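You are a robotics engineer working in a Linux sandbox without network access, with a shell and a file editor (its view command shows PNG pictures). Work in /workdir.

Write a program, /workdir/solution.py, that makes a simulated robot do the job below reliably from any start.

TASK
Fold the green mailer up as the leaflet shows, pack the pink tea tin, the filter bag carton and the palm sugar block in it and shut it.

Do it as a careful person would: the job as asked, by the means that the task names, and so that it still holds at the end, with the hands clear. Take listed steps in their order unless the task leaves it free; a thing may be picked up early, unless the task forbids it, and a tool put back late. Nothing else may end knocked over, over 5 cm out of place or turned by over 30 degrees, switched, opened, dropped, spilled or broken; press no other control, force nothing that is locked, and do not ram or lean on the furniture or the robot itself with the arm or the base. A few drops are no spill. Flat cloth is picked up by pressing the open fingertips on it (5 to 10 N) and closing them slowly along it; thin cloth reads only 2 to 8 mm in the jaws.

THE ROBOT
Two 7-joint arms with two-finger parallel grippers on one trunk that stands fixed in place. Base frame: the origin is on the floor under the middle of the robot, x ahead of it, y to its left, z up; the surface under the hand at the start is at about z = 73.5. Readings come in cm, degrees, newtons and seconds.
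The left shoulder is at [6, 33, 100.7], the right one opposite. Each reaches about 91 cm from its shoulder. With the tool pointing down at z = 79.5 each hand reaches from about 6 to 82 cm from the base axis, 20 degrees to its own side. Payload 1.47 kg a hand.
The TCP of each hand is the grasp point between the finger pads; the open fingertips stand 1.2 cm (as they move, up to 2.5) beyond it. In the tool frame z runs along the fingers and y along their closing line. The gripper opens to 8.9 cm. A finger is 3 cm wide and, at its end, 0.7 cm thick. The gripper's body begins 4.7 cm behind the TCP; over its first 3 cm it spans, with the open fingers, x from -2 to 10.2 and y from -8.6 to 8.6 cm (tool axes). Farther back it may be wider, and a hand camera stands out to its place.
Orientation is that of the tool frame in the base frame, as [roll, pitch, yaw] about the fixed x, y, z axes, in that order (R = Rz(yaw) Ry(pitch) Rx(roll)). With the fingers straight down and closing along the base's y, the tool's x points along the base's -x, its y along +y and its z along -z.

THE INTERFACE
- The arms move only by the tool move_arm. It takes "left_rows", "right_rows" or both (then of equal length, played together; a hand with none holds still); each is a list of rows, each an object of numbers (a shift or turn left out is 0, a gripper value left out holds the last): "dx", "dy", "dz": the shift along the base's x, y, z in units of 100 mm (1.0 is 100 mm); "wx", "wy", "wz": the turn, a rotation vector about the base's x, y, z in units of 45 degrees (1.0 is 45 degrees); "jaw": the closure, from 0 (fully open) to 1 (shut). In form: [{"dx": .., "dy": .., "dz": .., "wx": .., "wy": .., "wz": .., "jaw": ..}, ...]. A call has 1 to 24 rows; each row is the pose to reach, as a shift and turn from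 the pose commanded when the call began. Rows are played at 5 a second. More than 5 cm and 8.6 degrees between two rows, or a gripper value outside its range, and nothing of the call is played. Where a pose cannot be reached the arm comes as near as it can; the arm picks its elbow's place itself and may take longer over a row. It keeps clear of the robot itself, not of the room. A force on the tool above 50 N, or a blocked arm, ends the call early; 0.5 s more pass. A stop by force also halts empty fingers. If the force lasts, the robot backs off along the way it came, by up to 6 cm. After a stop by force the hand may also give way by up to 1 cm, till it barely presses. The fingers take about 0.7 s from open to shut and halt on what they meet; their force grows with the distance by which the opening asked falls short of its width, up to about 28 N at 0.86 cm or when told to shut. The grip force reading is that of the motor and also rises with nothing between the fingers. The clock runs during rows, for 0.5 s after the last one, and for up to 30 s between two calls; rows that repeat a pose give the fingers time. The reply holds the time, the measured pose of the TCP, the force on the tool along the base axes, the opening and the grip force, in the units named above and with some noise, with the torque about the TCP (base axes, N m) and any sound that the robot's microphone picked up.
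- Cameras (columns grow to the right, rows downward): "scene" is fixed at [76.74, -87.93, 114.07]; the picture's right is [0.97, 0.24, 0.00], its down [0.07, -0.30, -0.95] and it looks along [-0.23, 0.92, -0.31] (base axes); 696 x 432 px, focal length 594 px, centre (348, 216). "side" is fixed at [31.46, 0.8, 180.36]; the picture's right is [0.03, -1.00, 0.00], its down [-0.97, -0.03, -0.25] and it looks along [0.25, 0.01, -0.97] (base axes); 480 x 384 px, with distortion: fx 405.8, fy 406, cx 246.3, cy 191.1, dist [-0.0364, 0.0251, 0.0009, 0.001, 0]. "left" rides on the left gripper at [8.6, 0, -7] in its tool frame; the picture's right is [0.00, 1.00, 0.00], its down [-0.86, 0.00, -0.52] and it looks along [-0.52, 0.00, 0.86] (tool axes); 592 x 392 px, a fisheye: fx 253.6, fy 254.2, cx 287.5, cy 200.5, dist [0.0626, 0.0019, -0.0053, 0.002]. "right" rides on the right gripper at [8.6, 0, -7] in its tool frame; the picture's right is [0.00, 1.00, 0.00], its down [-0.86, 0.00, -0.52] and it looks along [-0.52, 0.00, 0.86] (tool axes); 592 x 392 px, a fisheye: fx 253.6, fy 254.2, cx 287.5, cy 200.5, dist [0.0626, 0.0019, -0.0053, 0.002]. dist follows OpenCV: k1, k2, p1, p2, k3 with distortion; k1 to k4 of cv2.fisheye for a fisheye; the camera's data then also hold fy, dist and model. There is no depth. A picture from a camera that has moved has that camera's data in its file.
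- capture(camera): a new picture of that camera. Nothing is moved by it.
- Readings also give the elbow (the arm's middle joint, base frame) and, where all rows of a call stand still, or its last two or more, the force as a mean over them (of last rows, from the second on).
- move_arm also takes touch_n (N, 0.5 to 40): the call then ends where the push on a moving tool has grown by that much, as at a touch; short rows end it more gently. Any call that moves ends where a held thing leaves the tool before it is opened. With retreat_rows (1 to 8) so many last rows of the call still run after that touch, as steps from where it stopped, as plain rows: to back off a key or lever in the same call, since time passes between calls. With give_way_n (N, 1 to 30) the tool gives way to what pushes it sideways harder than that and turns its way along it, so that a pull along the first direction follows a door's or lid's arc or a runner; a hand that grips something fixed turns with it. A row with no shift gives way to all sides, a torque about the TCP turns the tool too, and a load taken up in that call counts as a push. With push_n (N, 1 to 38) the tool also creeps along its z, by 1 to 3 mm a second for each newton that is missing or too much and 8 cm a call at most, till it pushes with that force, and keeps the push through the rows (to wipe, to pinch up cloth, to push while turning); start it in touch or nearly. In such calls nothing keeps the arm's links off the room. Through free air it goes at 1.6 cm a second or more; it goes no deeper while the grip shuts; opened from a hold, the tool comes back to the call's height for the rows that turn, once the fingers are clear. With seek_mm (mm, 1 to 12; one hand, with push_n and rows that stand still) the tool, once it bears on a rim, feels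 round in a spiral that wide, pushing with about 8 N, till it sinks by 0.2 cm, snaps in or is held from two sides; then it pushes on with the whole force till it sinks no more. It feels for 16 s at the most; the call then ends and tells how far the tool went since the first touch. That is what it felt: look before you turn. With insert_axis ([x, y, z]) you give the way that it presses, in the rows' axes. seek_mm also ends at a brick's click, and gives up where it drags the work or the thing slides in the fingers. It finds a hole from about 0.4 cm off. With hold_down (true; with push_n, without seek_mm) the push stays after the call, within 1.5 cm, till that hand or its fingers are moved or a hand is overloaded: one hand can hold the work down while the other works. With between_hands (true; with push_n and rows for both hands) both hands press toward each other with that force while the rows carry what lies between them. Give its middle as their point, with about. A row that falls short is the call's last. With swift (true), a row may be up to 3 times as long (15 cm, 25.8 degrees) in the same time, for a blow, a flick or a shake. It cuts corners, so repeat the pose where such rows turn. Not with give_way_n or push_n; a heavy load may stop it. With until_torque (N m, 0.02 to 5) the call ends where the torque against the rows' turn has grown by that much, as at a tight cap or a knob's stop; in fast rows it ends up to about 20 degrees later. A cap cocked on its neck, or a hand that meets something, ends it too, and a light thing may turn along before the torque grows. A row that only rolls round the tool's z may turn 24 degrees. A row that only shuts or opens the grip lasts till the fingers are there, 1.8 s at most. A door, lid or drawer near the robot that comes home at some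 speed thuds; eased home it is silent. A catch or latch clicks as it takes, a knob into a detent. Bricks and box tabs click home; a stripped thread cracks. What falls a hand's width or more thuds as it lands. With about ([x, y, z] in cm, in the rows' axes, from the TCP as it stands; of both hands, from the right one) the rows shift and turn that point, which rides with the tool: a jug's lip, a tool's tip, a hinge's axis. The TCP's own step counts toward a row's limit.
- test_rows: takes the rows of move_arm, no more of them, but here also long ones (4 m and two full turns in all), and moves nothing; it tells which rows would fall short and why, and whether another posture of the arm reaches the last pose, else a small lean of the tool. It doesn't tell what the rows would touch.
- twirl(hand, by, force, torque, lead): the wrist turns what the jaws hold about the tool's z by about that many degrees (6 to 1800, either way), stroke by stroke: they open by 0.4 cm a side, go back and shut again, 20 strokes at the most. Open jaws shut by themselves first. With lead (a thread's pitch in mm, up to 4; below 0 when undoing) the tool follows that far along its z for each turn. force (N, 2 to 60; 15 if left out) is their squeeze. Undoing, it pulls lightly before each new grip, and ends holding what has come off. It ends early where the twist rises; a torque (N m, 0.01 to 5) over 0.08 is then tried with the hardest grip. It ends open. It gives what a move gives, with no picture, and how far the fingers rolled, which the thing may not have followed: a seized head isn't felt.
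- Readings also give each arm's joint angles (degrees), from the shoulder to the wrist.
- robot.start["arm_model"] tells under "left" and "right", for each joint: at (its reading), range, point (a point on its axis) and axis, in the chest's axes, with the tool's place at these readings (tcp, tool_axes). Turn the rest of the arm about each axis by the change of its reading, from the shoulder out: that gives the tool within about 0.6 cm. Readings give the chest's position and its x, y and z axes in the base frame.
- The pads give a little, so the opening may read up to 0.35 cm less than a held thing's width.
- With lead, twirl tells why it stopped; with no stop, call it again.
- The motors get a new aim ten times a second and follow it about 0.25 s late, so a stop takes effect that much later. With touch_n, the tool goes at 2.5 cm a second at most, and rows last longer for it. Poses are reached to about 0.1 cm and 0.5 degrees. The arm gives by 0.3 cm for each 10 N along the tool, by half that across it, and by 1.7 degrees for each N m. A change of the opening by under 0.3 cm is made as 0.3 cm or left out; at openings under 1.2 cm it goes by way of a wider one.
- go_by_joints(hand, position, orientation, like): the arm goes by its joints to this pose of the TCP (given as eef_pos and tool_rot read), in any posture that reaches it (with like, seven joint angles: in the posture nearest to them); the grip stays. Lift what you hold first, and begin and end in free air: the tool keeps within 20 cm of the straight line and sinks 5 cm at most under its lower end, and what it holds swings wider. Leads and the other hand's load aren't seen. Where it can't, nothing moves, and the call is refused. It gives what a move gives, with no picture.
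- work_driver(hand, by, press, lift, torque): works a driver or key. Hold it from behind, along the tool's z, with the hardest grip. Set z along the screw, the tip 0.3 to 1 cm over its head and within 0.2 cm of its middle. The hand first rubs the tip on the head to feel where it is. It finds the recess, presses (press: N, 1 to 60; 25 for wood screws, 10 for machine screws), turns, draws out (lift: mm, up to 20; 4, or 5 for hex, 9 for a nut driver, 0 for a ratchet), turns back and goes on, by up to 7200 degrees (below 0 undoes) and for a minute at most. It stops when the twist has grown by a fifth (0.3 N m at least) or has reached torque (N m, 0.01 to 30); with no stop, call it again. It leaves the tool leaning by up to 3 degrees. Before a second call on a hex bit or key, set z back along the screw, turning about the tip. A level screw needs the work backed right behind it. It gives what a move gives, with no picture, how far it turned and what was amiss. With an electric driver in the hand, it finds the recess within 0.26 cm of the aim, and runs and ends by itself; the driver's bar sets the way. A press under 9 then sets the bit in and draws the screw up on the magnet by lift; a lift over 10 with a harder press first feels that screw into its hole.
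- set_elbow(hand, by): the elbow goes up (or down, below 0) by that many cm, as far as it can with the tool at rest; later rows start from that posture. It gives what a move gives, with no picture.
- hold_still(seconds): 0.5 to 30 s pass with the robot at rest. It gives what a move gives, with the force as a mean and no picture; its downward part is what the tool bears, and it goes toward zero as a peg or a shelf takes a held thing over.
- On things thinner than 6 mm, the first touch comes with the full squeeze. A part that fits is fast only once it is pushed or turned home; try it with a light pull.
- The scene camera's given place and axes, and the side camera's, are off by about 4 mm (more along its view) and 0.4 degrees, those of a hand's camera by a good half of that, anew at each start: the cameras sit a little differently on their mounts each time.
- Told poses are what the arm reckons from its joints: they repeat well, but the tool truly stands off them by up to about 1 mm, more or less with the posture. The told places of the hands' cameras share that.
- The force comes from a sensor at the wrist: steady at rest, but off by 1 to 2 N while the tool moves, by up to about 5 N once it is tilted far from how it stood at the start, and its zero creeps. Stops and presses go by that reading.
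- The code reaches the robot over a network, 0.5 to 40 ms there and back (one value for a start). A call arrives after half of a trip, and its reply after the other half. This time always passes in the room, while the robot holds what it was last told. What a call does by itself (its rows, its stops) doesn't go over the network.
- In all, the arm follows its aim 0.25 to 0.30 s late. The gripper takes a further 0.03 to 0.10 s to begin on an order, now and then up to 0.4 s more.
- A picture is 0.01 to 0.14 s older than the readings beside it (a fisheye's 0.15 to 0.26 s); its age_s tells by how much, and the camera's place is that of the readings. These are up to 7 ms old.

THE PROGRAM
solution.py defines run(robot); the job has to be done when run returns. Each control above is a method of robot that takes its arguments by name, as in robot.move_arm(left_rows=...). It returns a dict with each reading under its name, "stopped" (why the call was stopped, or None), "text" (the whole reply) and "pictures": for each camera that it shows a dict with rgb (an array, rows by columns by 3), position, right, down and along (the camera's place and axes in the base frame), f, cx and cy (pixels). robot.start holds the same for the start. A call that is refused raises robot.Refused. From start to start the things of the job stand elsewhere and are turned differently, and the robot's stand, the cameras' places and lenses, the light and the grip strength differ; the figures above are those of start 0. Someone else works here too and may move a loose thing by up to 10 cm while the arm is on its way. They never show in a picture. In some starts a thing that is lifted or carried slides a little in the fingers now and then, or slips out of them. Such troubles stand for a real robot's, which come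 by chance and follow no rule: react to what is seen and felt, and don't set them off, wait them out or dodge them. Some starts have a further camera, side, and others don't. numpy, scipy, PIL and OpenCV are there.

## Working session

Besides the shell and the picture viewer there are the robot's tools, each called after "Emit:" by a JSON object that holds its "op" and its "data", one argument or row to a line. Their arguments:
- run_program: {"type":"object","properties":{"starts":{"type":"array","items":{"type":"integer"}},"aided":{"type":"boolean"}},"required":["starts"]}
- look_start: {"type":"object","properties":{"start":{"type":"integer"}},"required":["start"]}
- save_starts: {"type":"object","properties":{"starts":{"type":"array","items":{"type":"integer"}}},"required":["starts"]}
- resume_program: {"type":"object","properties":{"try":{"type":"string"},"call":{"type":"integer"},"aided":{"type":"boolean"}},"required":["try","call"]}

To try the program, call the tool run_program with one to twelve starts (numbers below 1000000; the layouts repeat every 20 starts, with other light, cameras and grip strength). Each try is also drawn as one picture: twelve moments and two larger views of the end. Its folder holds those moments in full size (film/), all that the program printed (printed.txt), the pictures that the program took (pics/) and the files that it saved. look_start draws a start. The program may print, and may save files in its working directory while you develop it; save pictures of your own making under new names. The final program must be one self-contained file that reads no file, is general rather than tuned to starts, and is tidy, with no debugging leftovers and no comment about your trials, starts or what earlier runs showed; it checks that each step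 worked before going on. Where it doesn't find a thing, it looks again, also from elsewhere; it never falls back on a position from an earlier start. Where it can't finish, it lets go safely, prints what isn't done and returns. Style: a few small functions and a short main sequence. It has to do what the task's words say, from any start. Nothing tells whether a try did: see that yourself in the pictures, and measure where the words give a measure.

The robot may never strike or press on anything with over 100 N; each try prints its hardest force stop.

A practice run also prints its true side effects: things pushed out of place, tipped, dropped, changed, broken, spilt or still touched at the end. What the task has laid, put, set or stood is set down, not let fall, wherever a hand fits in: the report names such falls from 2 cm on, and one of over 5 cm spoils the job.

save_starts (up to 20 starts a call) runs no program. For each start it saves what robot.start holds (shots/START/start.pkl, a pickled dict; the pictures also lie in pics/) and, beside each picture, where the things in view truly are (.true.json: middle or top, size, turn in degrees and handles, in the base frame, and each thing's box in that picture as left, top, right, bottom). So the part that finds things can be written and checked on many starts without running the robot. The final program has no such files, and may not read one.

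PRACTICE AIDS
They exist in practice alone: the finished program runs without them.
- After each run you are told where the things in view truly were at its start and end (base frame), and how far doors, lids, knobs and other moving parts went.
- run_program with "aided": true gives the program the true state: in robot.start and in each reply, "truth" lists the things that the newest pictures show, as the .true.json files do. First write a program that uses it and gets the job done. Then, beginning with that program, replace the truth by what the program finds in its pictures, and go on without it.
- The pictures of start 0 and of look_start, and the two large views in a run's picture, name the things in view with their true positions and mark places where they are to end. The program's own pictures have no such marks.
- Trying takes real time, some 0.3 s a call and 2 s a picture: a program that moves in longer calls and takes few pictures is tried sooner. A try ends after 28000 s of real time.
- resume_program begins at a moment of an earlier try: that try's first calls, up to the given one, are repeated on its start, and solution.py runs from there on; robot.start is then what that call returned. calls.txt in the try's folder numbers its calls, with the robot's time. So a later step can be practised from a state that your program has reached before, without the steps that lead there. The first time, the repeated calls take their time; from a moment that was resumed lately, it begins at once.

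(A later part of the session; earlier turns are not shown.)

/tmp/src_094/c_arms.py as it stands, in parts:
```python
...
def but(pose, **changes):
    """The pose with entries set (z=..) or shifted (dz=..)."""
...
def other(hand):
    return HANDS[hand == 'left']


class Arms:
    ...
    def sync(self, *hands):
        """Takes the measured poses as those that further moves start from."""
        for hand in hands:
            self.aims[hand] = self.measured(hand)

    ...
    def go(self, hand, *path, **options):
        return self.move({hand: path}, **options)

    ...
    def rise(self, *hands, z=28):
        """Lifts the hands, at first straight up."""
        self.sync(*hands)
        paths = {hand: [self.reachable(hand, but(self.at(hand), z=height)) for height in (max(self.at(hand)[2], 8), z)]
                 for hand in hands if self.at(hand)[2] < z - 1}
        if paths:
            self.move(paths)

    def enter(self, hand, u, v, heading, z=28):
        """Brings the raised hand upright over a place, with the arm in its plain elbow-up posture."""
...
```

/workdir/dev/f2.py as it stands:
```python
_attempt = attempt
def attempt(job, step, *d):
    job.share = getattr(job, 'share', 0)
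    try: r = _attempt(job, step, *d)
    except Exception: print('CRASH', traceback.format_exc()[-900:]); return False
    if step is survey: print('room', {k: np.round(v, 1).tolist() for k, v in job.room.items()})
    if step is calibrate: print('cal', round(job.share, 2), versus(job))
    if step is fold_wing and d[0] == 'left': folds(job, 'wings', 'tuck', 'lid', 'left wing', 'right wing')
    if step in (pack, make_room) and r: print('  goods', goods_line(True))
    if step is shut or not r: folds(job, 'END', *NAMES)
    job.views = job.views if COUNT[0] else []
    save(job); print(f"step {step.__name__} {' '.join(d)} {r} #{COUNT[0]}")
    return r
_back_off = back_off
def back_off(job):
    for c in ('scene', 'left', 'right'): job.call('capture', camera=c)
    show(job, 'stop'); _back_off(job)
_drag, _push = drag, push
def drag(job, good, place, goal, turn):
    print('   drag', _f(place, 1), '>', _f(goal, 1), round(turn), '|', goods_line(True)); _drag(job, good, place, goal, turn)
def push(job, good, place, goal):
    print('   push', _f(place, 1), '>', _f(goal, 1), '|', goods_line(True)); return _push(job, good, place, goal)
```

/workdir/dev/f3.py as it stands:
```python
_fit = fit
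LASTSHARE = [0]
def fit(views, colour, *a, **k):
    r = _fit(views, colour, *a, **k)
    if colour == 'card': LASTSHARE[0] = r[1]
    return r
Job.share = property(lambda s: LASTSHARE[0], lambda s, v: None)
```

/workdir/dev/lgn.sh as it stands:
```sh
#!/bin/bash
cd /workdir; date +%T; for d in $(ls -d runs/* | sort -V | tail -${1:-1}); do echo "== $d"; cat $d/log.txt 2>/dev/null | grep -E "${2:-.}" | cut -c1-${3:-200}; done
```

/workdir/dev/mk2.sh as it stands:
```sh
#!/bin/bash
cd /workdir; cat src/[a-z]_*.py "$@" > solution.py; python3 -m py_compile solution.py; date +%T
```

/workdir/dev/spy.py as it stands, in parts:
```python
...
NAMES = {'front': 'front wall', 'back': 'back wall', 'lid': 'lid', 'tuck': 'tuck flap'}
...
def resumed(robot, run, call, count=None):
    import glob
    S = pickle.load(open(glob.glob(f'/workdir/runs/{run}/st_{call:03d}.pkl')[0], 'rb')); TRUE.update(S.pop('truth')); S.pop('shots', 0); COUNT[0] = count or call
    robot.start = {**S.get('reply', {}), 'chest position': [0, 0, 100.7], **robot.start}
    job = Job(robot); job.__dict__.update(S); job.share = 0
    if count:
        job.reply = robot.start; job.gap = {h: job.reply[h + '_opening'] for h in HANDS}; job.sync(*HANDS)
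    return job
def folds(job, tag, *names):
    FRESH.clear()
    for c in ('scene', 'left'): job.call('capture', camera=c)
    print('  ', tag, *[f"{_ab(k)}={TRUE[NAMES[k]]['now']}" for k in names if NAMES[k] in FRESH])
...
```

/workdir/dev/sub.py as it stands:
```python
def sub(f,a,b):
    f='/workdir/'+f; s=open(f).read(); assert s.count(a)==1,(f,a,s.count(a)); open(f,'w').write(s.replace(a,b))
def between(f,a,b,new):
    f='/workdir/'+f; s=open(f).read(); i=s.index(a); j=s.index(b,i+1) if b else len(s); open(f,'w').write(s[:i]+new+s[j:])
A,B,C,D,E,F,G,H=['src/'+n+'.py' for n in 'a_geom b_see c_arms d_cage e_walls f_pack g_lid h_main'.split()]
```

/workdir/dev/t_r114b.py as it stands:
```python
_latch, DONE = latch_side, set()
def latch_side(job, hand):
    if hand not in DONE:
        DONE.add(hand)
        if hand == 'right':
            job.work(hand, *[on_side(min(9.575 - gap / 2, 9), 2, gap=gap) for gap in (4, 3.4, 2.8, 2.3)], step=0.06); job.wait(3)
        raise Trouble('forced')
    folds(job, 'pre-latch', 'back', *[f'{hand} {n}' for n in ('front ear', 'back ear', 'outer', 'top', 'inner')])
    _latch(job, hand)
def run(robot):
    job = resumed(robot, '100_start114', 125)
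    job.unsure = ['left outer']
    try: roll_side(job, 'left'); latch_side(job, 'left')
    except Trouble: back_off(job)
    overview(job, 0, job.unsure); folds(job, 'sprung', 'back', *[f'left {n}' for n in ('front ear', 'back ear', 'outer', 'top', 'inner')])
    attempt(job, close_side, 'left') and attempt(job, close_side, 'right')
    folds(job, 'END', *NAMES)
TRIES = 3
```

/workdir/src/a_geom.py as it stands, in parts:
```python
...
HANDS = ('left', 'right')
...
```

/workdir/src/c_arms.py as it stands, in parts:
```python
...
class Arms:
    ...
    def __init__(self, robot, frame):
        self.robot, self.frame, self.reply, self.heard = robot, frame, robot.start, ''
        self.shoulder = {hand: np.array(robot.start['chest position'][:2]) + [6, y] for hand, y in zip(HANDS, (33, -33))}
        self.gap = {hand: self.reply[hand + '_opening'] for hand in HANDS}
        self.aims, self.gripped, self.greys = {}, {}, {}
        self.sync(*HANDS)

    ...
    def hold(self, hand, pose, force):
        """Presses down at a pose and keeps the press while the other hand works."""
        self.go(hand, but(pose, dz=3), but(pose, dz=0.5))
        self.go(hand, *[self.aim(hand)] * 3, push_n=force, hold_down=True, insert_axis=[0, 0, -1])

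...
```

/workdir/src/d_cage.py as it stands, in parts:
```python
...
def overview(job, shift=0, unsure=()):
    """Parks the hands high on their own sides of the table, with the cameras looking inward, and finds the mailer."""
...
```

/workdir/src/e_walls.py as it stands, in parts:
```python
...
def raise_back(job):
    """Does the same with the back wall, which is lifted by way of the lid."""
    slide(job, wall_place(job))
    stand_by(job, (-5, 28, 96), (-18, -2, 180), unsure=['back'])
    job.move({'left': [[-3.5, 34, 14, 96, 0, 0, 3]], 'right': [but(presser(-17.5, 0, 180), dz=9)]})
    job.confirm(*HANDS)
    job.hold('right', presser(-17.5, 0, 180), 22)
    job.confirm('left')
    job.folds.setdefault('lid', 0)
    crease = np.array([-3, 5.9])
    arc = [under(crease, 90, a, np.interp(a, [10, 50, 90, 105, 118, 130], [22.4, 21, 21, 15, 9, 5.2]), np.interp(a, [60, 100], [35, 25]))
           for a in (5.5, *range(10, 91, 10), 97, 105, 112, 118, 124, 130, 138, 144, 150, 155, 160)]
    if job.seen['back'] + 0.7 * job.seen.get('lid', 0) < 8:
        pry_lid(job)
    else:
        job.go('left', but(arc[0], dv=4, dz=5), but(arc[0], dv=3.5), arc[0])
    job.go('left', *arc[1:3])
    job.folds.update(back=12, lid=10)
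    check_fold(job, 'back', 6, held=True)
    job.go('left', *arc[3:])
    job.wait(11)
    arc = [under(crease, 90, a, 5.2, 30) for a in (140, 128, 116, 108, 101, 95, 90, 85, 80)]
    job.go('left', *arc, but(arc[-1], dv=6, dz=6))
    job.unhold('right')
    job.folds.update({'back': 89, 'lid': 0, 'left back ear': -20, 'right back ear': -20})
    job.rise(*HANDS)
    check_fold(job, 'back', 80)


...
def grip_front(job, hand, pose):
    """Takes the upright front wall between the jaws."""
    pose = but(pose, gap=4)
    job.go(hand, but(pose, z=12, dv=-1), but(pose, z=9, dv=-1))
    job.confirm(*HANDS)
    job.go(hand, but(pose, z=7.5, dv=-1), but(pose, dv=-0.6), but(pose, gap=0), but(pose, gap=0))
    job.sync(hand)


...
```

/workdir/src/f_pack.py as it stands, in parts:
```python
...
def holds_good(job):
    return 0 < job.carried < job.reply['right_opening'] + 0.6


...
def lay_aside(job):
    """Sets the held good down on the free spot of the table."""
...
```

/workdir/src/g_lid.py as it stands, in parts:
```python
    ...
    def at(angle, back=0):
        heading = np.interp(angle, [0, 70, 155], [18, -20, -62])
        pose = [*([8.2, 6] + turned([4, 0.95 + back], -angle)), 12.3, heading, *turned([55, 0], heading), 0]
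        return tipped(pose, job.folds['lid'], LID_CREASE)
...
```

Emit:
{"op": "resume_program", "data": {
  "try": "100_start114",
  "call": 125,
  "aided": true
}}

```text
start 114: the program crashed; ended at 234 s after 16 calls; force stops 0; side effects: none; picture: runs/102_start114/film.png
truly, at the start (base frame, cm): green mailer middle [56.7, 8.7, 73.6], turned -4.0 degrees; pink tea tin middle [52.9, -27.1, 75.4], turned -98.0 degrees; green mailer inside top [56.8, 9.1, 73.8], turned -4.0 degrees; filter bag carton middle [61.7, -28.9, 75.3], turned -107.0 degrees; palm sugar block middle [70.5, -30.8, 75.3], turned -99.0 degrees; green mailer left inner wall middle [37.4, 10.2, 73.6], turned to -0.0 degrees (shut 90.0, open 0.0); green mailer left wall top middle [40.8, 9.9, 73.6], turned to -0.0 degrees (shut 90.0, open 0.0); green mailer left outer wall middle [44.3, 9.7, 73.6], turned to -0.0 degrees (shut 90.0, open 0.0); green mailer left front ear middle [44.5, 0.7, 73.6], turned to -0.0 degrees (shut 90.0, open 0.0); order board middle [61.7, -28.9, 73.9], turned -102.0 degrees; green mailer left back ear middle [45.8, 18.5, 73.6], turned to 0.0 degrees (shut 90.0, open 0.0); green mailer front wall middle [56.0, -0.3, 73.6], turned to 0.0 degrees (shut 90.0, open 0.0); green mailer back wall middle [57.4, 17.7, 73.6], turned to -0.0 degrees (shut 90.0, open 0.0); green mailer left lid wing middle [47.6, 27.5, 73.6], turned to 0.0 degrees (shut 90.0, open 0.0); green mailer lid middle [58.1, 26.6, 73.6], turned to -0.0 degrees (shut 90.0, open 0.0); green mailer right front ear middle [67.6, -1.1, 73.6], turned to -0.0 degrees (shut 90.0, open 0.0)
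truly, at the end (base frame, cm): green mailer middle [45.6, 24.9, 79.8], turned -121.0 degrees; pink tea tin middle [52.9, -27.1, 75.4], turned -98.0 degrees; green mailer inside top [45.7, 24.8, 79.4], turned -121.0 degrees; filter bag carton middle [61.7, -28.9, 75.3], turned -107.0 degrees; palm sugar block middle [70.5, -30.8, 75.3], turned -99.0 degrees; green mailer front wall middle [47.7, 23.9, 86.2], turned to 86.7 degrees (shut 90.0, open 0.0); green mailer left front ear middle [52.7, 31.4, 83.3], turned to 87.7 degrees (shut 90.0, open 0.0); green mailer right front ear middle [41.6, 14.3, 87.6], turned to -22.6 degrees (shut 90.0, open 0.0); green mailer left outer wall middle [53.5, 33.5, 79.7], turned to 47.8 degrees (shut 90.0, open 0.0); green mailer left wall top middle [56.8, 33.9, 79.9], turned to 53.3 degrees (shut 90.0, open 0.0); green mailer left inner wall middle [58.2, 30.8, 80.3], turned to 26.4 degrees (shut 90.0, open 0.0); green mailer left back ear middle [53.4, 30.7, 76.3], turned to 87.6 degrees (shut 90.0, open 0.0); green mailer right outer wall middle [39.1, 14.2, 80.3], turned to -0.2 degrees (shut 90.0, open 0.0); green mailer back wall middle [48.8, 22.8, 74.0], turned to 83.4 degrees (shut 90.0, open 0.0); green mailer right wall top middle [37.3, 11.3, 80.4], turned to 0.8 degrees (shut 90.0, open 0.0); green mailer left lid wing middle [61.9, 27.1, 73.7], turned to 1.4 degrees (shut 90.0, open 0.0)
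truly, parts that move: green mailer left inner wall turns from 90 (shut) to 0 (open) degrees: -0 at the start, -0 to 53.1 on the way, 26.4 at the end; green mailer left wall top turns from 90 (shut) to 0 (open) degrees: -0 at the start, -0.6 to 96.6 on the way, 53.3 at the end; green mailer left outer wall turns from 90 (shut) to 0 (open) degrees: -0 at the start, -0.3 to 90.4 on the way, 47.8 at the end; green mailer left front ear turns from 90 (shut) to 0 (open) degrees: -0 at the start, -48.1 to 149.1 on the way, 87.7 at the end; green mailer left back ear turns from 90 (shut) to 0 (open) degrees: 0 at the start, -41.1 to 154.2 on the way, 87.6 at the end; green mailer front wall turns from 90 (shut) to 0 (open) degrees: 0 at the start, 0 to 152 on the way, 86.7 at the end; green mailer back wall turns from 90 (shut) to 0 (open) degrees: -0 at the start, -0 to 151.4 on the way, 83.4 at the end; green mailer left lid wing turns from 90 (shut) to 0 (open) degrees: 0 at the start, 0 to 1.4 on the way, 1.4 at the end
Traceback (most recent call last):
  File "solution.py", line 1416, in run
    overview(job, 0, job.unsure); folds(job, 'sprung', 'back', *[f'left {n}' for n in ('front ear', 'back ear', 'outer', 'top', 'inner')])
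    ~~~~~~~~^^^^^^^^^^^^^^^^^^^^
  File "solution.py", line 602, in overview
    job.locate(*HANDS, unsure=unsure, anywhere=True)
    ~~~~~~~~~~^^^^^^^^^^^^^^^^^^^^^^^^^^^^^^^^^^^^^^
  File "solution.py", line 1312, in locate
    try: return _locate(s, *hands, **kw)
                ~~~~~~~^^^^^^^^^^^^^^^^^
  File "solution.py", line 543, in locate
    raise Trouble('the mailer is not seen')
<run_path>.Trouble: the mailer is not seen
```

```bash
cd /workdir; dev/lgn.sh 1 . 170 | grep -v -E "confirm|steady|stand_by"
```

```text
23:03:17
== runs/102_start114
   TROUBLE 131 forced < latch_side:1408 <module>:74 _run_code:88
#134 226s stop L[-7.48,0.03,1.85] F[0.5,0.4,1.1] R[3.74,-5.80,3.24] F[-0.7,0.4,-0.8]
   TROUBLE 141 the mailer is not seen < overview:602
#141 234s overview [47.5,15.3,-90.6] q0.38 err[9.56,2.00 30.4] tilt83 front=94/86.7 LO=0/47.8 LT=0/53.3 LI=0/26.4
```

```bash
cd /workdir; python3 - <<'E'
exec(open('dev/sub.py').read())
between(H,"def back_off(job):","def attempt(",'''def back_off(job):
    """Sets a held good down and lifts the hands clear. The one that holds the mailer goes last."""
    job.sync(*HANDS)
    if holds_good(job):
        lay_aside(job)
    job.carried = 0
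    for hand in (other(job.holder), job.holder):
        job.go(hand, *[but(job.at(hand), gap=max(job.reply[hand + '_opening'], 3.5))] * 2)
        try:
            job.rise(hand)
        except Trouble:
            job.enter(hand, *job.at(hand)[[0, 1, 3]])


''')
sub(C,"self.aims, self.gripped, self.greys = {}, {}, {}","self.aims, self.gripped, self.greys, self.holder = {}, {}, {}, 'left'")
sub(C,'''        self.go(hand, but(pose, dz=3), but(pose, dz=0.5))
''','''        self.holder = hand
        self.go(hand, but(pose, dz=3), but(pose, dz=0.5))
''')
sub(E,"    pose = but(pose, gap=4)\n","    job.holder, pose = hand, but(pose, gap=4)\n")
E
sed -i "s/    job.unsure = \['left outer'\]/    job.unsure = ['left outer']; job.holder = 'right'/" dev/t_r114b.py; dev/mk2.sh dev/spy.py dev/f2.py dev/f3.py dev/t_r114b.py
```

```text
23:04:57
```

Emit:
{"op": "resume_program", "data": {
  "try": "100_start114",
  "call": 125,
  "aided": true
}}

```text
start 114: the program ran to its end; ended at 432 s after 132 calls; force stops 0; side effects: none; picture: runs/103_start114/film.png
truly, at the start (base frame, cm): green mailer middle [56.7, 8.7, 73.6], turned -4.0 degrees; pink tea tin middle [52.9, -27.1, 75.4], turned -98.0 degrees; green mailer inside top [56.8, 9.1, 73.8], turned -4.0 degrees; filter bag carton middle [61.7, -28.9, 75.3], turned -107.0 degrees; palm sugar block middle [70.5, -30.8, 75.3], turned -99.0 degrees; green mailer left inner wall middle [37.4, 10.2, 73.6], turned to -0.0 degrees (shut 90.0, open 0.0); green mailer left wall top middle [40.8, 9.9, 73.6], turned to -0.0 degrees (shut 90.0, open 0.0); green mailer left outer wall middle [44.3, 9.7, 73.6], turned to -0.0 degrees (shut 90.0, open 0.0); green mailer left front ear middle [44.5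, 0.7, 73.6], turned to -0.0 degrees (shut 90.0, open 0.0); order board middle [61.7, -28.9, 73.9], turned -102.0 degrees; green mailer left back ear middle [45.8, 18.5, 73.6], turned to 0.0 degrees (shut 90.0, open 0.0); green mailer front wall middle [56.0, -0.3, 73.6], turned to 0.0 degrees (shut 90.0, open 0.0); green mailer back wall middle [57.4, 17.7, 73.6], turned to -0.0 degrees (shut 90.0, open 0.0); green mailer left lid wing middle [47.6, 27.5, 73.6], turned to 0.0 degrees (shut 90.0, open 0.0); green mailer lid middle [58.1, 26.6, 73.6], turned to -0.0 degrees (shut 90.0, open 0.0); green mailer right front ear middle [67.6, -1.1, 73.6], turned to -0.0 degrees (shut 90.0, open 0.0)
truly, at the end (base frame, cm): green mailer middle [48.2, 15.6, 73.6], turned -93.0 degrees; pink tea tin middle [52.9, -27.1, 75.4], turned -98.0 degrees; green mailer inside top [48.6, 15.6, 73.8], turned -93.0 degrees; filter bag carton middle [61.7, -28.9, 75.3], turned -107.0 degrees; palm sugar block middle [70.5, -30.8, 75.3], turned -99.0 degrees; green mailer tuck flap middle [56.8, 15.2, 94.0], turned to 0.7 degrees (shut 90.0, open 0.0); green mailer left lid wing middle [56.2, 25.8, 85.7], turned to 0.8 degrees (shut 90.0, open 0.0); green mailer lid middle [55.7, 15.2, 85.6], turned to -0.3 degrees (shut 90.0, open 0.0); green mailer right lid wing middle [55.2, 4.7, 85.7], turned to 0.0 degrees (shut 90.0, open 0.0); green mailer left inner wall middle [48.8, 26.0, 80.2], turned to 78.3 degrees (shut 90.0, open 0.0); green mailer left wall top middle [48.9, 28.9, 78.9], turned to 31.8 degrees (shut 90.0, open 0.0); green mailer left front ear middle [45.4, 24.9, 76.7], turned to 88.3 degrees (shut 90.0, open 0.0); green mailer front wall middle [42.3, 15.9, 76.8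], turned to 89.0 degrees (shut 90.0, open 0.0); green mailer left back ear middle [52.4, 24.5, 77.0], turned to 88.8 degrees (shut 90.0, open 0.0); green mailer right front ear middle [40.7, 4.6, 76.6], turned to -22.6 degrees (shut 90.0, open 0.0); green mailer left outer wall middle [48.8, 26.9, 76.1], turned to 51.7 degrees (shut 90.0, open 0.0)
truly, parts that move: green mailer left inner wall turns from 90 (shut) to 0 (open) degrees: -0 at the start, -0 to 133.7 on the way, 78.3 at the end; green mailer left wall top turns from 90 (shut) to 0 (open) degrees: -0 at the start, -0.3 to 96.4 on the way, 31.8 at the end; green mailer left outer wall turns from 90 (shut) to 0 (open) degrees: -0 at the start, -0 to 90.4 on the way, 51.7 at the end; green mailer left front ear turns from 90 (shut) to 0 (open) degrees: -0 at the start, -0 to 90 on the way, 88.3 at the end; green mailer left back ear turns from 90 (shut) to 0 (open) degrees: 0 at the start, 0 to 106.7 on the way, 88.8 at the end; green mailer front wall turns from 90 (shut) to 0 (open) degrees: 0 at the start, 0 to 92.2 on the way, 89 at the end; green mailer back wall turns from 90 (shut) to 0 (open) degrees: -0 at the start, -0 to 91.7 on the way, 82.6 at the end; green mailer left lid wing turns from 90 (shut) to 0 (open) degrees: 0 at the start, 0 to 0.9 on the way, 0.8 at the end
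```

```bash
cd /workdir; dev/lgn.sh 1 . 170 | grep -v -E "confirm|steady|stand_by"
```

```text
23:09:57
== runs/103_start114
   TROUBLE 131 forced < latch_side:1409 <module>:74 _run_code:88
#134 226s stop L[-7.50,0.01,1.86] F[0.5,0.4,1.1] R[3.73,-5.78,3.25] F[-0.7,0.4,-0.8]
#143 238s overview [47.9,15.3,-90.4] q0.95 err[0.20,0.07 0.6] LO=46/48.6 LT=0/52.7 LI=0/24.7
   sprung back=83.2 LFE=88.3 LBE=88.8 LO=48.6 LT=52.7 LI=24.7
#159 257s close_side [47.9,15.4,-92.2] q0.55 err[0.02,-0.04 -1.2] LT=0/52.7 LI=0/24.7
   pre-latch back=85.7 LFE=89.3 LBE=88.9 LO=85.5 LT=5.2 LI=125.2
   TROUBLE 171 the tabs of the left wall did not click home < latch_side:899 latch_side:1411 close_side:926
close_side: the tabs of the left wall did not click home
#174 288s stop L[-9.11,-3.00,10.01] F[-0.1,-0.0,0.0] R[3.52,-6.08,3.21] F[-0.0,0.4,0.0]
#182 304s overview [47.7,16.3,-90.3] q0.97 err[-0.10,0.12 -0.3] LO=51/50.4 LT=0/28.4 LI=0/78.2
#196 322s close_side [47.7,15.8,-92.3] q0.74 err[0.16,-0.06 -1.3] LT=0/28.4 LI=0/78.1
   pre-latch back=83.8 LFE=89.4 LBE=89.1 LO=87.3 LT=44.8 LI=100.2
   TROUBLE 209 the tabs of the left wall did not click home < latch_side:899 latch_side:1411 close_side:926
close_side: the tabs of the left wall did not click home
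#212 362s stop L[-9.05,-2.96,9.84] F[0.0,-0.1,0.3] R[3.75,-5.79,3.24] F[-0.2,-0.0,-0.1]
#220 376s overview [47.8,16.0,-91.9] q0.73 err[-0.18,-0.06 0.1] back=90/83.2 LO=53/51.7 LT=0/31.8 LI=0/78.3
#234 396s close_side [48.1,15.6,-93.6] q0.80 err[0.07,-0.09 -0.6] LT=0/31.7 LI=0/78.1
   pre-latch back=83.7 LFE=89.4 LBE=89.2 LO=88.1 LT=45.6 LI=100.6
   TROUBLE 246 the tabs of the left wall did not click home < latch_side:899 latch_side:1411 close_side:926
close_side: the tabs of the left wall did not click home
#249 425s stop L[-9.11,-3.12,9.91] F[0.1,-0.1,-0.2] R[3.69,-5.77,3.27] F[0.2,0.3,0.2]
   END front=89.0 lid=-0.3 tuck=0.7 LFE=88.3 LBE=88.8 LW=0.8 LO=51.7 LT=31.8 LI=78.3 RFE=-22.6 RW=0.0
step close_side left False #255
   END front=89.0 lid=-0.3 tuck=0.7 LFE=88.3 LBE=88.8 LW=0.8 LO=51.7 LT=31.8 LI=78.3 RFE=-22.6 RW=0.0
```

```bash
cd /workdir; python3 - <<'E'
exec(open('dev/sub.py').read())
between(E,"ROLL_AGAIN = ","ROLL_DOWN",'''ROLL_AGAIN = [(19, 10, 35, 6), (19, 6.6, 35, 6), (7.1, 6.6, 35, 6), (6.9, 5.8, 0, 5.3), (7.1, 4.6, 0, 5)]
''')
E
grep -n "ROLL_" src/e_walls.py | cut -c1-150; dev/mk2.sh dev/spy.py dev/f2.py dev/f3.py dev/t_r114b.py
```

```text
133:ROLL_OVER = [(19.9, 4.8, 25, -15), (18.2, 7, 20, -20), (15.2, 9, 12, -25), (12, 10, 5), (9.8, 9.9, 3), (7.7, 9.6), (6, 8.9), (4.9, 8.3)]
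134:ROLL_ASTRIDE = [(5.5, 8.2, 2.2), (6.5, 8.2, 4.4), (7.4, 8.2, 6.2), (8.05, 8.1, 7.2), (8.05, 7, 7.2)]
135:ROLL_AGAIN = [(19, 10, 35, 6), (19, 6.6, 35, 6), (7.1, 6.6, 35, 6), (6.9, 5.8, 0, 5.3), (7.1, 4.6, 0, 5)]
136:ROLL_DOWN = [(8, 6.2, 6.8), (7.45, 5.8, 5.2), (7.5, 4.6, 4.9), (7.5, 3.2, 4.8), (7.5, 1.8, 4.7)]
214:    job.work(hand, *[on_side(*point) for point in ROLL_OVER], step=1.5)
215:    job.work(hand, *[on_side(u, z, gap=gap) for u, z, gap in ROLL_ASTRIDE], step=0.6)
216:    fold_inner(job, hand, ROLL_DOWN)
221:    path = [on_side(u, z, lean, gap=gap) for u, z, lean, gap in ROLL_AGAIN]
224:    fold_inner(job, hand, ROLL_DOWN[-2:])
23:10:55
```

Emit:
{"op": "resume_program", "data": {
  "try": "100_start114",
  "call": 125,
  "aided": true
}}

```text
start 114: the program ran to its end; ended at 413 s after 115 calls; force stops 0; side effects: none; picture: runs/104_start114/film.png
truly, at the start (base frame, cm): green mailer middle [56.7, 8.7, 73.6], turned -4.0 degrees; pink tea tin middle [52.9, -27.1, 75.4], turned -98.0 degrees; green mailer inside top [56.8, 9.1, 73.8], turned -4.0 degrees; filter bag carton middle [61.7, -28.9, 75.3], turned -107.0 degrees; palm sugar block middle [70.5, -30.8, 75.3], turned -99.0 degrees; green mailer left inner wall middle [37.4, 10.2, 73.6], turned to -0.0 degrees (shut 90.0, open 0.0); green mailer left wall top middle [40.8, 9.9, 73.6], turned to -0.0 degrees (shut 90.0, open 0.0); green mailer left outer wall middle [44.3, 9.7, 73.6], turned to -0.0 degrees (shut 90.0, open 0.0); green mailer left front ear middle [44.5, 0.7, 73.6], turned to -0.0 degrees (shut 90.0, open 0.0); order board middle [61.7, -28.9, 73.9], turned -102.0 degrees; green mailer left back ear middle [45.8, 18.5, 73.6], turned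 to 0.0 degrees (shut 90.0, open 0.0); green mailer front wall middle [56.0, -0.3, 73.6], turned to 0.0 degrees (shut 90.0, open 0.0); green mailer back wall middle [57.4, 17.7, 73.6], turned to -0.0 degrees (shut 90.0, open 0.0); green mailer left lid wing middle [47.6, 27.5, 73.6], turned to 0.0 degrees (shut 90.0, open 0.0); green mailer lid middle [58.1, 26.6, 73.6], turned to -0.0 degrees (shut 90.0, open 0.0); green mailer right front ear middle [67.6, -1.1, 73.6], turned to -0.0 degrees (shut 90.0, open 0.0)
truly, at the end (base frame, cm): green mailer middle [48.1, 15.2, 73.6], turned -93.0 degrees; pink tea tin middle [52.9, -27.1, 75.4], turned -98.0 degrees; green mailer inside top [48.5, 15.2, 73.8], turned -93.0 degrees; filter bag carton middle [61.7, -28.9, 75.3], turned -107.0 degrees; palm sugar block middle [70.5, -30.8, 75.3], turned -99.0 degrees; green mailer right wall top middle [47.7, 6.2, 80.0], turned to 87.5 degrees (shut 90.0, open 0.0); green mailer right front ear middle [44.4, 6.3, 76.7], turned to 89.5 degrees (shut 90.0, open 0.0); green mailer left wall top middle [48.5, 24.2, 79.9], turned to 93.5 degrees (shut 90.0, open 0.0); green mailer right inner wall middle [47.7, 6.6, 76.9], turned to 91.9 degrees (shut 90.0, open 0.0); green mailer right outer wall middle [47.7, 5.9, 76.8], turned to 89.6 degrees (shut 90.0, open 0.0); green mailer left front ear middle [45.2, 24.3, 76.7], turned to 89.5 degrees (shut 90.0, open 0.0); green mailer right lid wing middle [53.8, 4.4, 85.8], turned to -1.3 degrees (shut 90.0, open 0.0); green mailer front wall middle [42.2, 15.5, 76.8], turned to 89.9 degrees (shut 90.0, open 0.0); green mailer left inner wall middle [48.5, 23.8, 76.8], turned to 85.9 degrees (shut 90.0, open 0.0); green mailer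 left outer wall middle [48.5, 24.5, 76.8], turned to 89.6 degrees (shut 90.0, open 0.0); green mailer right back ear middle [51.0, 6.0, 76.7], turned to 89.5 degrees (shut 90.0, open 0.0)
truly, parts that move: green mailer left inner wall turns from 90 (shut) to 0 (open) degrees: -0 at the start, -0 to 109.8 on the way, 85.9 at the end; green mailer left wall top turns from 90 (shut) to 0 (open) degrees: -0 at the start, -0.3 to 96.4 on the way, 93.5 at the end; green mailer left outer wall turns from 90 (shut) to 0 (open) degrees: -0 at the start, -0 to 90.4 on the way, 89.6 at the end; green mailer left front ear turns from 90 (shut) to 0 (open) degrees: -0 at the start, -0 to 90 on the way, 89.5 at the end; green mailer left back ear turns from 90 (shut) to 0 (open) degrees: 0 at the start, 0 to 90.2 on the way, 89.5 at the end; green mailer front wall turns from 90 (shut) to 0 (open) degrees: 0 at the start, 0 to 90.3 on the way, 89.9 at the end; green mailer back wall turns from 90 (shut) to 0 (open) degrees: -0 at the start, -0 to 91.5 on the way, 88.5 at the end; green mailer left lid wing turns from 90 (shut) to 0 (open) degrees: 0 at the start, 0 to 0.7 on the way, 0.6 at the end
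```

```bash
cd /workdir; dev/lgn.sh 1 . 170 | grep -v -E "confirm|steady|stand_by|^close_side"
```

```text
23:15:37
== runs/104_start114
   TROUBLE 131 forced < latch_side:1409 <module>:74 _run_code:88
#134 226s stop L[-7.50,0.01,1.86] F[0.5,0.4,1.1] R[3.73,-5.78,3.25] F[-0.7,0.4,-0.8]
#143 238s overview [47.9,15.3,-90.4] q0.95 err[0.20,0.07 0.6] LO=46/48.6 LT=0/52.7 LI=0/24.7
   sprung back=83.2 LFE=88.3 LBE=88.8 LO=48.6 LT=52.7 LI=24.7
#159 256s close_side [47.7,15.4,-91.6] q0.69 err[-0.03,-0.08 -0.6] LT=0/52.7 LI=0/24.7
   pre-latch back=84.7 LFE=89.6 LBE=89.6 LO=90.0 LT=92.4 LI=54.8
   ! 169 move_arm heard: click, click
step close_side left True #173
#194 334s close_side [48.1,15.2,-91.7] q0.86 err[0.06,-0.01 0.3]
   TROUBLE 202 forced < latch_side:1409 close_side:926
#205 359s stop L[-4.21,-5.92,3.24] F[2.8,-0.7,-0.2] R[8.34,-0.07,2.04] F[-2.9,0.0,0.0]
#213 371s overview [48.3,15.3,-92.0] q0.94 err[-0.05,0.20 -0.0] RO=49/None RT=0/56.8 RI=0/44.3
#225 378s close_side [48.1,15.2,-92.2] q0.83 err[0.00,0.02 0.8] RI=0/44.1
   pre-latch back=88.5 RFE=89.4 RBE=89.6 RO=88.0 RT=82.9 RI=65.4
   ! 234 move_arm heard: click, click
step close_side right True #238
   END front=89.9 LFE=89.5 LW=0.6 LO=89.6 LT=93.5 LI=85.9 RFE=89.5 RBE=89.5 RW=-1.3 RO=89.6 RT=87.5 RI=91.9
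```

```bash
cd /workdir; cat > dev/t_r114.py <<'E'
_latch = latch_side
def latch_side(job, hand):
    folds(job, 'pre-latch', 'back', *[f'{hand} {n}' for n in ('front ear', 'back ear', 'outer', 'top', 'inner')])
    _latch(job, hand)
def run(robot):
    job = resumed(robot, '094_start114', 201, count=216)
    job.folds.update({'left front ear': 88, 'left back ear': 88}); job.unsure = ['left outer']; job.holder = 'right'
    back_off(job); overview(job, 0, job.unsure)
    attempt(job, close_side, 'left')
    folds(job, 'END', *NAMES)
TRIES = 2
E
dev/mk2.sh dev/spy.py dev/f2.py dev/f3.py dev/t_r114.py
```

```text
23:15:52
```

Emit:
{"op": "resume_program", "data": {
  "try": "094_start114",
  "call": 216,
  "aided": true
}}

```text
start 114: the program ran to its end; ended at 492 s after 85 calls; force stops 0; side effects: none; picture: runs/105_start114/film.png
truly, at the start (base frame, cm): green mailer middle [56.7, 8.7, 73.6], turned -4.0 degrees; pink tea tin middle [52.9, -27.1, 75.4], turned -98.0 degrees; green mailer inside top [56.8, 9.1, 73.8], turned -4.0 degrees; filter bag carton middle [61.7, -28.9, 75.3], turned -107.0 degrees; palm sugar block middle [70.5, -30.8, 75.3], turned -99.0 degrees; green mailer left inner wall middle [37.4, 10.2, 73.6], turned to -0.0 degrees (shut 90.0, open 0.0); green mailer left wall top middle [40.8, 9.9, 73.6], turned to -0.0 degrees (shut 90.0, open 0.0); green mailer left outer wall middle [44.3, 9.7, 73.6], turned to -0.0 degrees (shut 90.0, open 0.0); green mailer left front ear middle [44.5, 0.7, 73.6], turned to -0.0 degrees (shut 90.0, open 0.0); order board middle [61.7, -28.9, 73.9], turned -102.0 degrees; green mailer left back ear middle [45.8, 18.5, 73.6], turned to 0.0 degrees (shut 90.0, open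 0.0); green mailer front wall middle [56.0, -0.3, 73.6], turned to 0.0 degrees (shut 90.0, open 0.0); green mailer back wall middle [57.4, 17.7, 73.6], turned to -0.0 degrees (shut 90.0, open 0.0); green mailer left lid wing middle [47.6, 27.5, 73.6], turned to 0.0 degrees (shut 90.0, open 0.0); green mailer lid middle [58.1, 26.6, 73.6], turned to -0.0 degrees (shut 90.0, open 0.0); green mailer right front ear middle [67.6, -1.1, 73.6], turned to -0.0 degrees (shut 90.0, open 0.0)
truly, at the end (base frame, cm): green mailer middle [48.6, 14.8, 73.6], turned -94.0 degrees; pink tea tin middle [52.9, -27.1, 75.4], turned -98.0 degrees; green mailer inside top [49.0, 14.8, 73.8], turned -94.0 degrees; filter bag carton middle [61.7, -28.9, 75.3], turned -107.0 degrees; palm sugar block middle [70.5, -30.8, 75.3], turned -99.0 degrees; green mailer tuck flap middle [57.5, 14.2, 94.0], turned to 0.6 degrees (shut 90.0, open 0.0); green mailer left lid wing middle [56.9, 24.8, 85.6], turned to 1.3 degrees (shut 90.0, open 0.0); green mailer lid middle [56.3, 14.3, 85.6], turned to -0.2 degrees (shut 90.0, open 0.0); green mailer right lid wing middle [55.6, 3.8, 85.6], turned to 0.0 degrees (shut 90.0, open 0.0); green mailer left inner wall middle [49.3, 25.1, 80.3], turned to 68.4 degrees (shut 90.0, open 0.0); green mailer left front ear middle [45.9, 24.0, 76.8], turned to 89.4 degrees (shut 90.0, open 0.0); green mailer front wall middle [42.6, 15.2, 76.8], turned to 88.0 degrees (shut 90.0, open 0.0); green mailer right front ear middle [41.0, 3.8, 76.6], turned to -18.9 degrees (shut 90.0, open 0.0); green mailer left back ear middle [52.9, 23.4, 77.0], turned to 93.0 degrees (shut 90.0, open 0.0); green mailer left outer wall middle [49.4, 26.1, 76.1], turned to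 51.7 degrees (shut 90.0, open 0.0); green mailer back wall middle [55.0, 14.4, 76.8], turned to 81.8 degrees (shut 90.0, open 0.0)
truly, parts that move: green mailer left inner wall turns from 90 (shut) to 0 (open) degrees: -0 at the start, -0 to 114.6 on the way, 68.4 at the end; green mailer left wall top turns from 90 (shut) to 0 (open) degrees: -0 at the start, -0 to 67 on the way, 40.1 at the end; green mailer left outer wall turns from 90 (shut) to 0 (open) degrees: -0 at the start, -0 to 90.4 on the way, 51.7 at the end; green mailer left front ear turns from 90 (shut) to 0 (open) degrees: -0 at the start, -0 to 90.8 on the way, 89.4 at the end; green mailer left back ear turns from 90 (shut) to 0 (open) degrees: 0 at the start, 0 to 97.1 on the way, 93 at the end; green mailer front wall turns from 90 (shut) to 0 (open) degrees: 0 at the start, 0 to 90.2 on the way, 88 at the end; green mailer back wall turns from 90 (shut) to 0 (open) degrees: -0 at the start, -0 to 91.6 on the way, 81.8 at the end; green mailer left lid wing turns from 90 (shut) to 0 (open) degrees: 0 at the start, 0 to 1.4 on the way, 1.3 at the end
```

```bash
cd /workdir; dev/lgn.sh 1 . 170 | grep -v -E "confirm|steady|stand_by|^close_side"
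```

```text
23:18:40
== runs/105_start114
#219 355s stop L[-9.01,-3.22,9.86] F[0.0,-0.1,0.2] R[4.16,-5.64,3.11] F[0.3,0.1,0.3]
#227 366s overview [48.3,15.2,-91.1] q0.96 err[0.01,0.06 -0.1] LO=51/51.4 LT=0/43.2 LI=0/64.9
#241 385s close_side [48.1,14.9,-92.2] q0.83 err[0.16,-0.22 -0.2] LT=0/43.1 LI=0/64.9
   pre-latch back=82.3 LFE=90.1 LBE=90.2 LO=89.3 LT=58.1 LI=88.5
   TROUBLE 253 the tabs of the left wall did not click home < latch_side:899 latch_side:1406 close_side:926
#256 417s stop L[-9.05,-2.94,9.83] F[-0.5,-0.5,0.0] R[3.73,-5.75,3.22] F[-0.1,0.3,0.2]
#264 431s overview [48.4,15.3,-92.3] q0.97 err[-0.24,0.05 -0.3] LO=51/51.6 LT=0/39.8 LI=0/67.1
#278 450s close_side [48.4,14.7,-94.0] q0.80 err[0.19,-0.19 0.0] LT=0/39.8 LI=0/66.9
   pre-latch back=81.9 LFE=90.8 LBE=90.5 LO=89.4 LT=57.3 LI=88.9
   TROUBLE 290 the tabs of the left wall did not click home < latch_side:899 latch_side:1406 close_side:926
#293 485s stop L[-9.09,-2.91,9.83] F[-0.3,-0.4,0.0] R[3.78,-5.70,3.24] F[0.0,-0.2,0.2]
   END front=88.0 lid=-0.2 tuck=0.6 LFE=89.4 LBE=93.0 LW=1.3 LO=51.7 LT=40.1 LI=68.4 RFE=-18.9 RW=0.0
step close_side left False #299
   END front=88.0 lid=-0.2 tuck=0.6 LFE=89.4 LBE=93.0 LW=1.3 LO=51.7 LT=40.1 LI=68.4 RFE=-18.9 RW=0.0
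```

```bash
cd /workdir; sed -i 's/job.wait(11)/job.wait(13)/' src/e_walls.py; dev/mk2.sh dev/spy.py dev/f2.py dev/f3.py
```

```text
23:19:28
```

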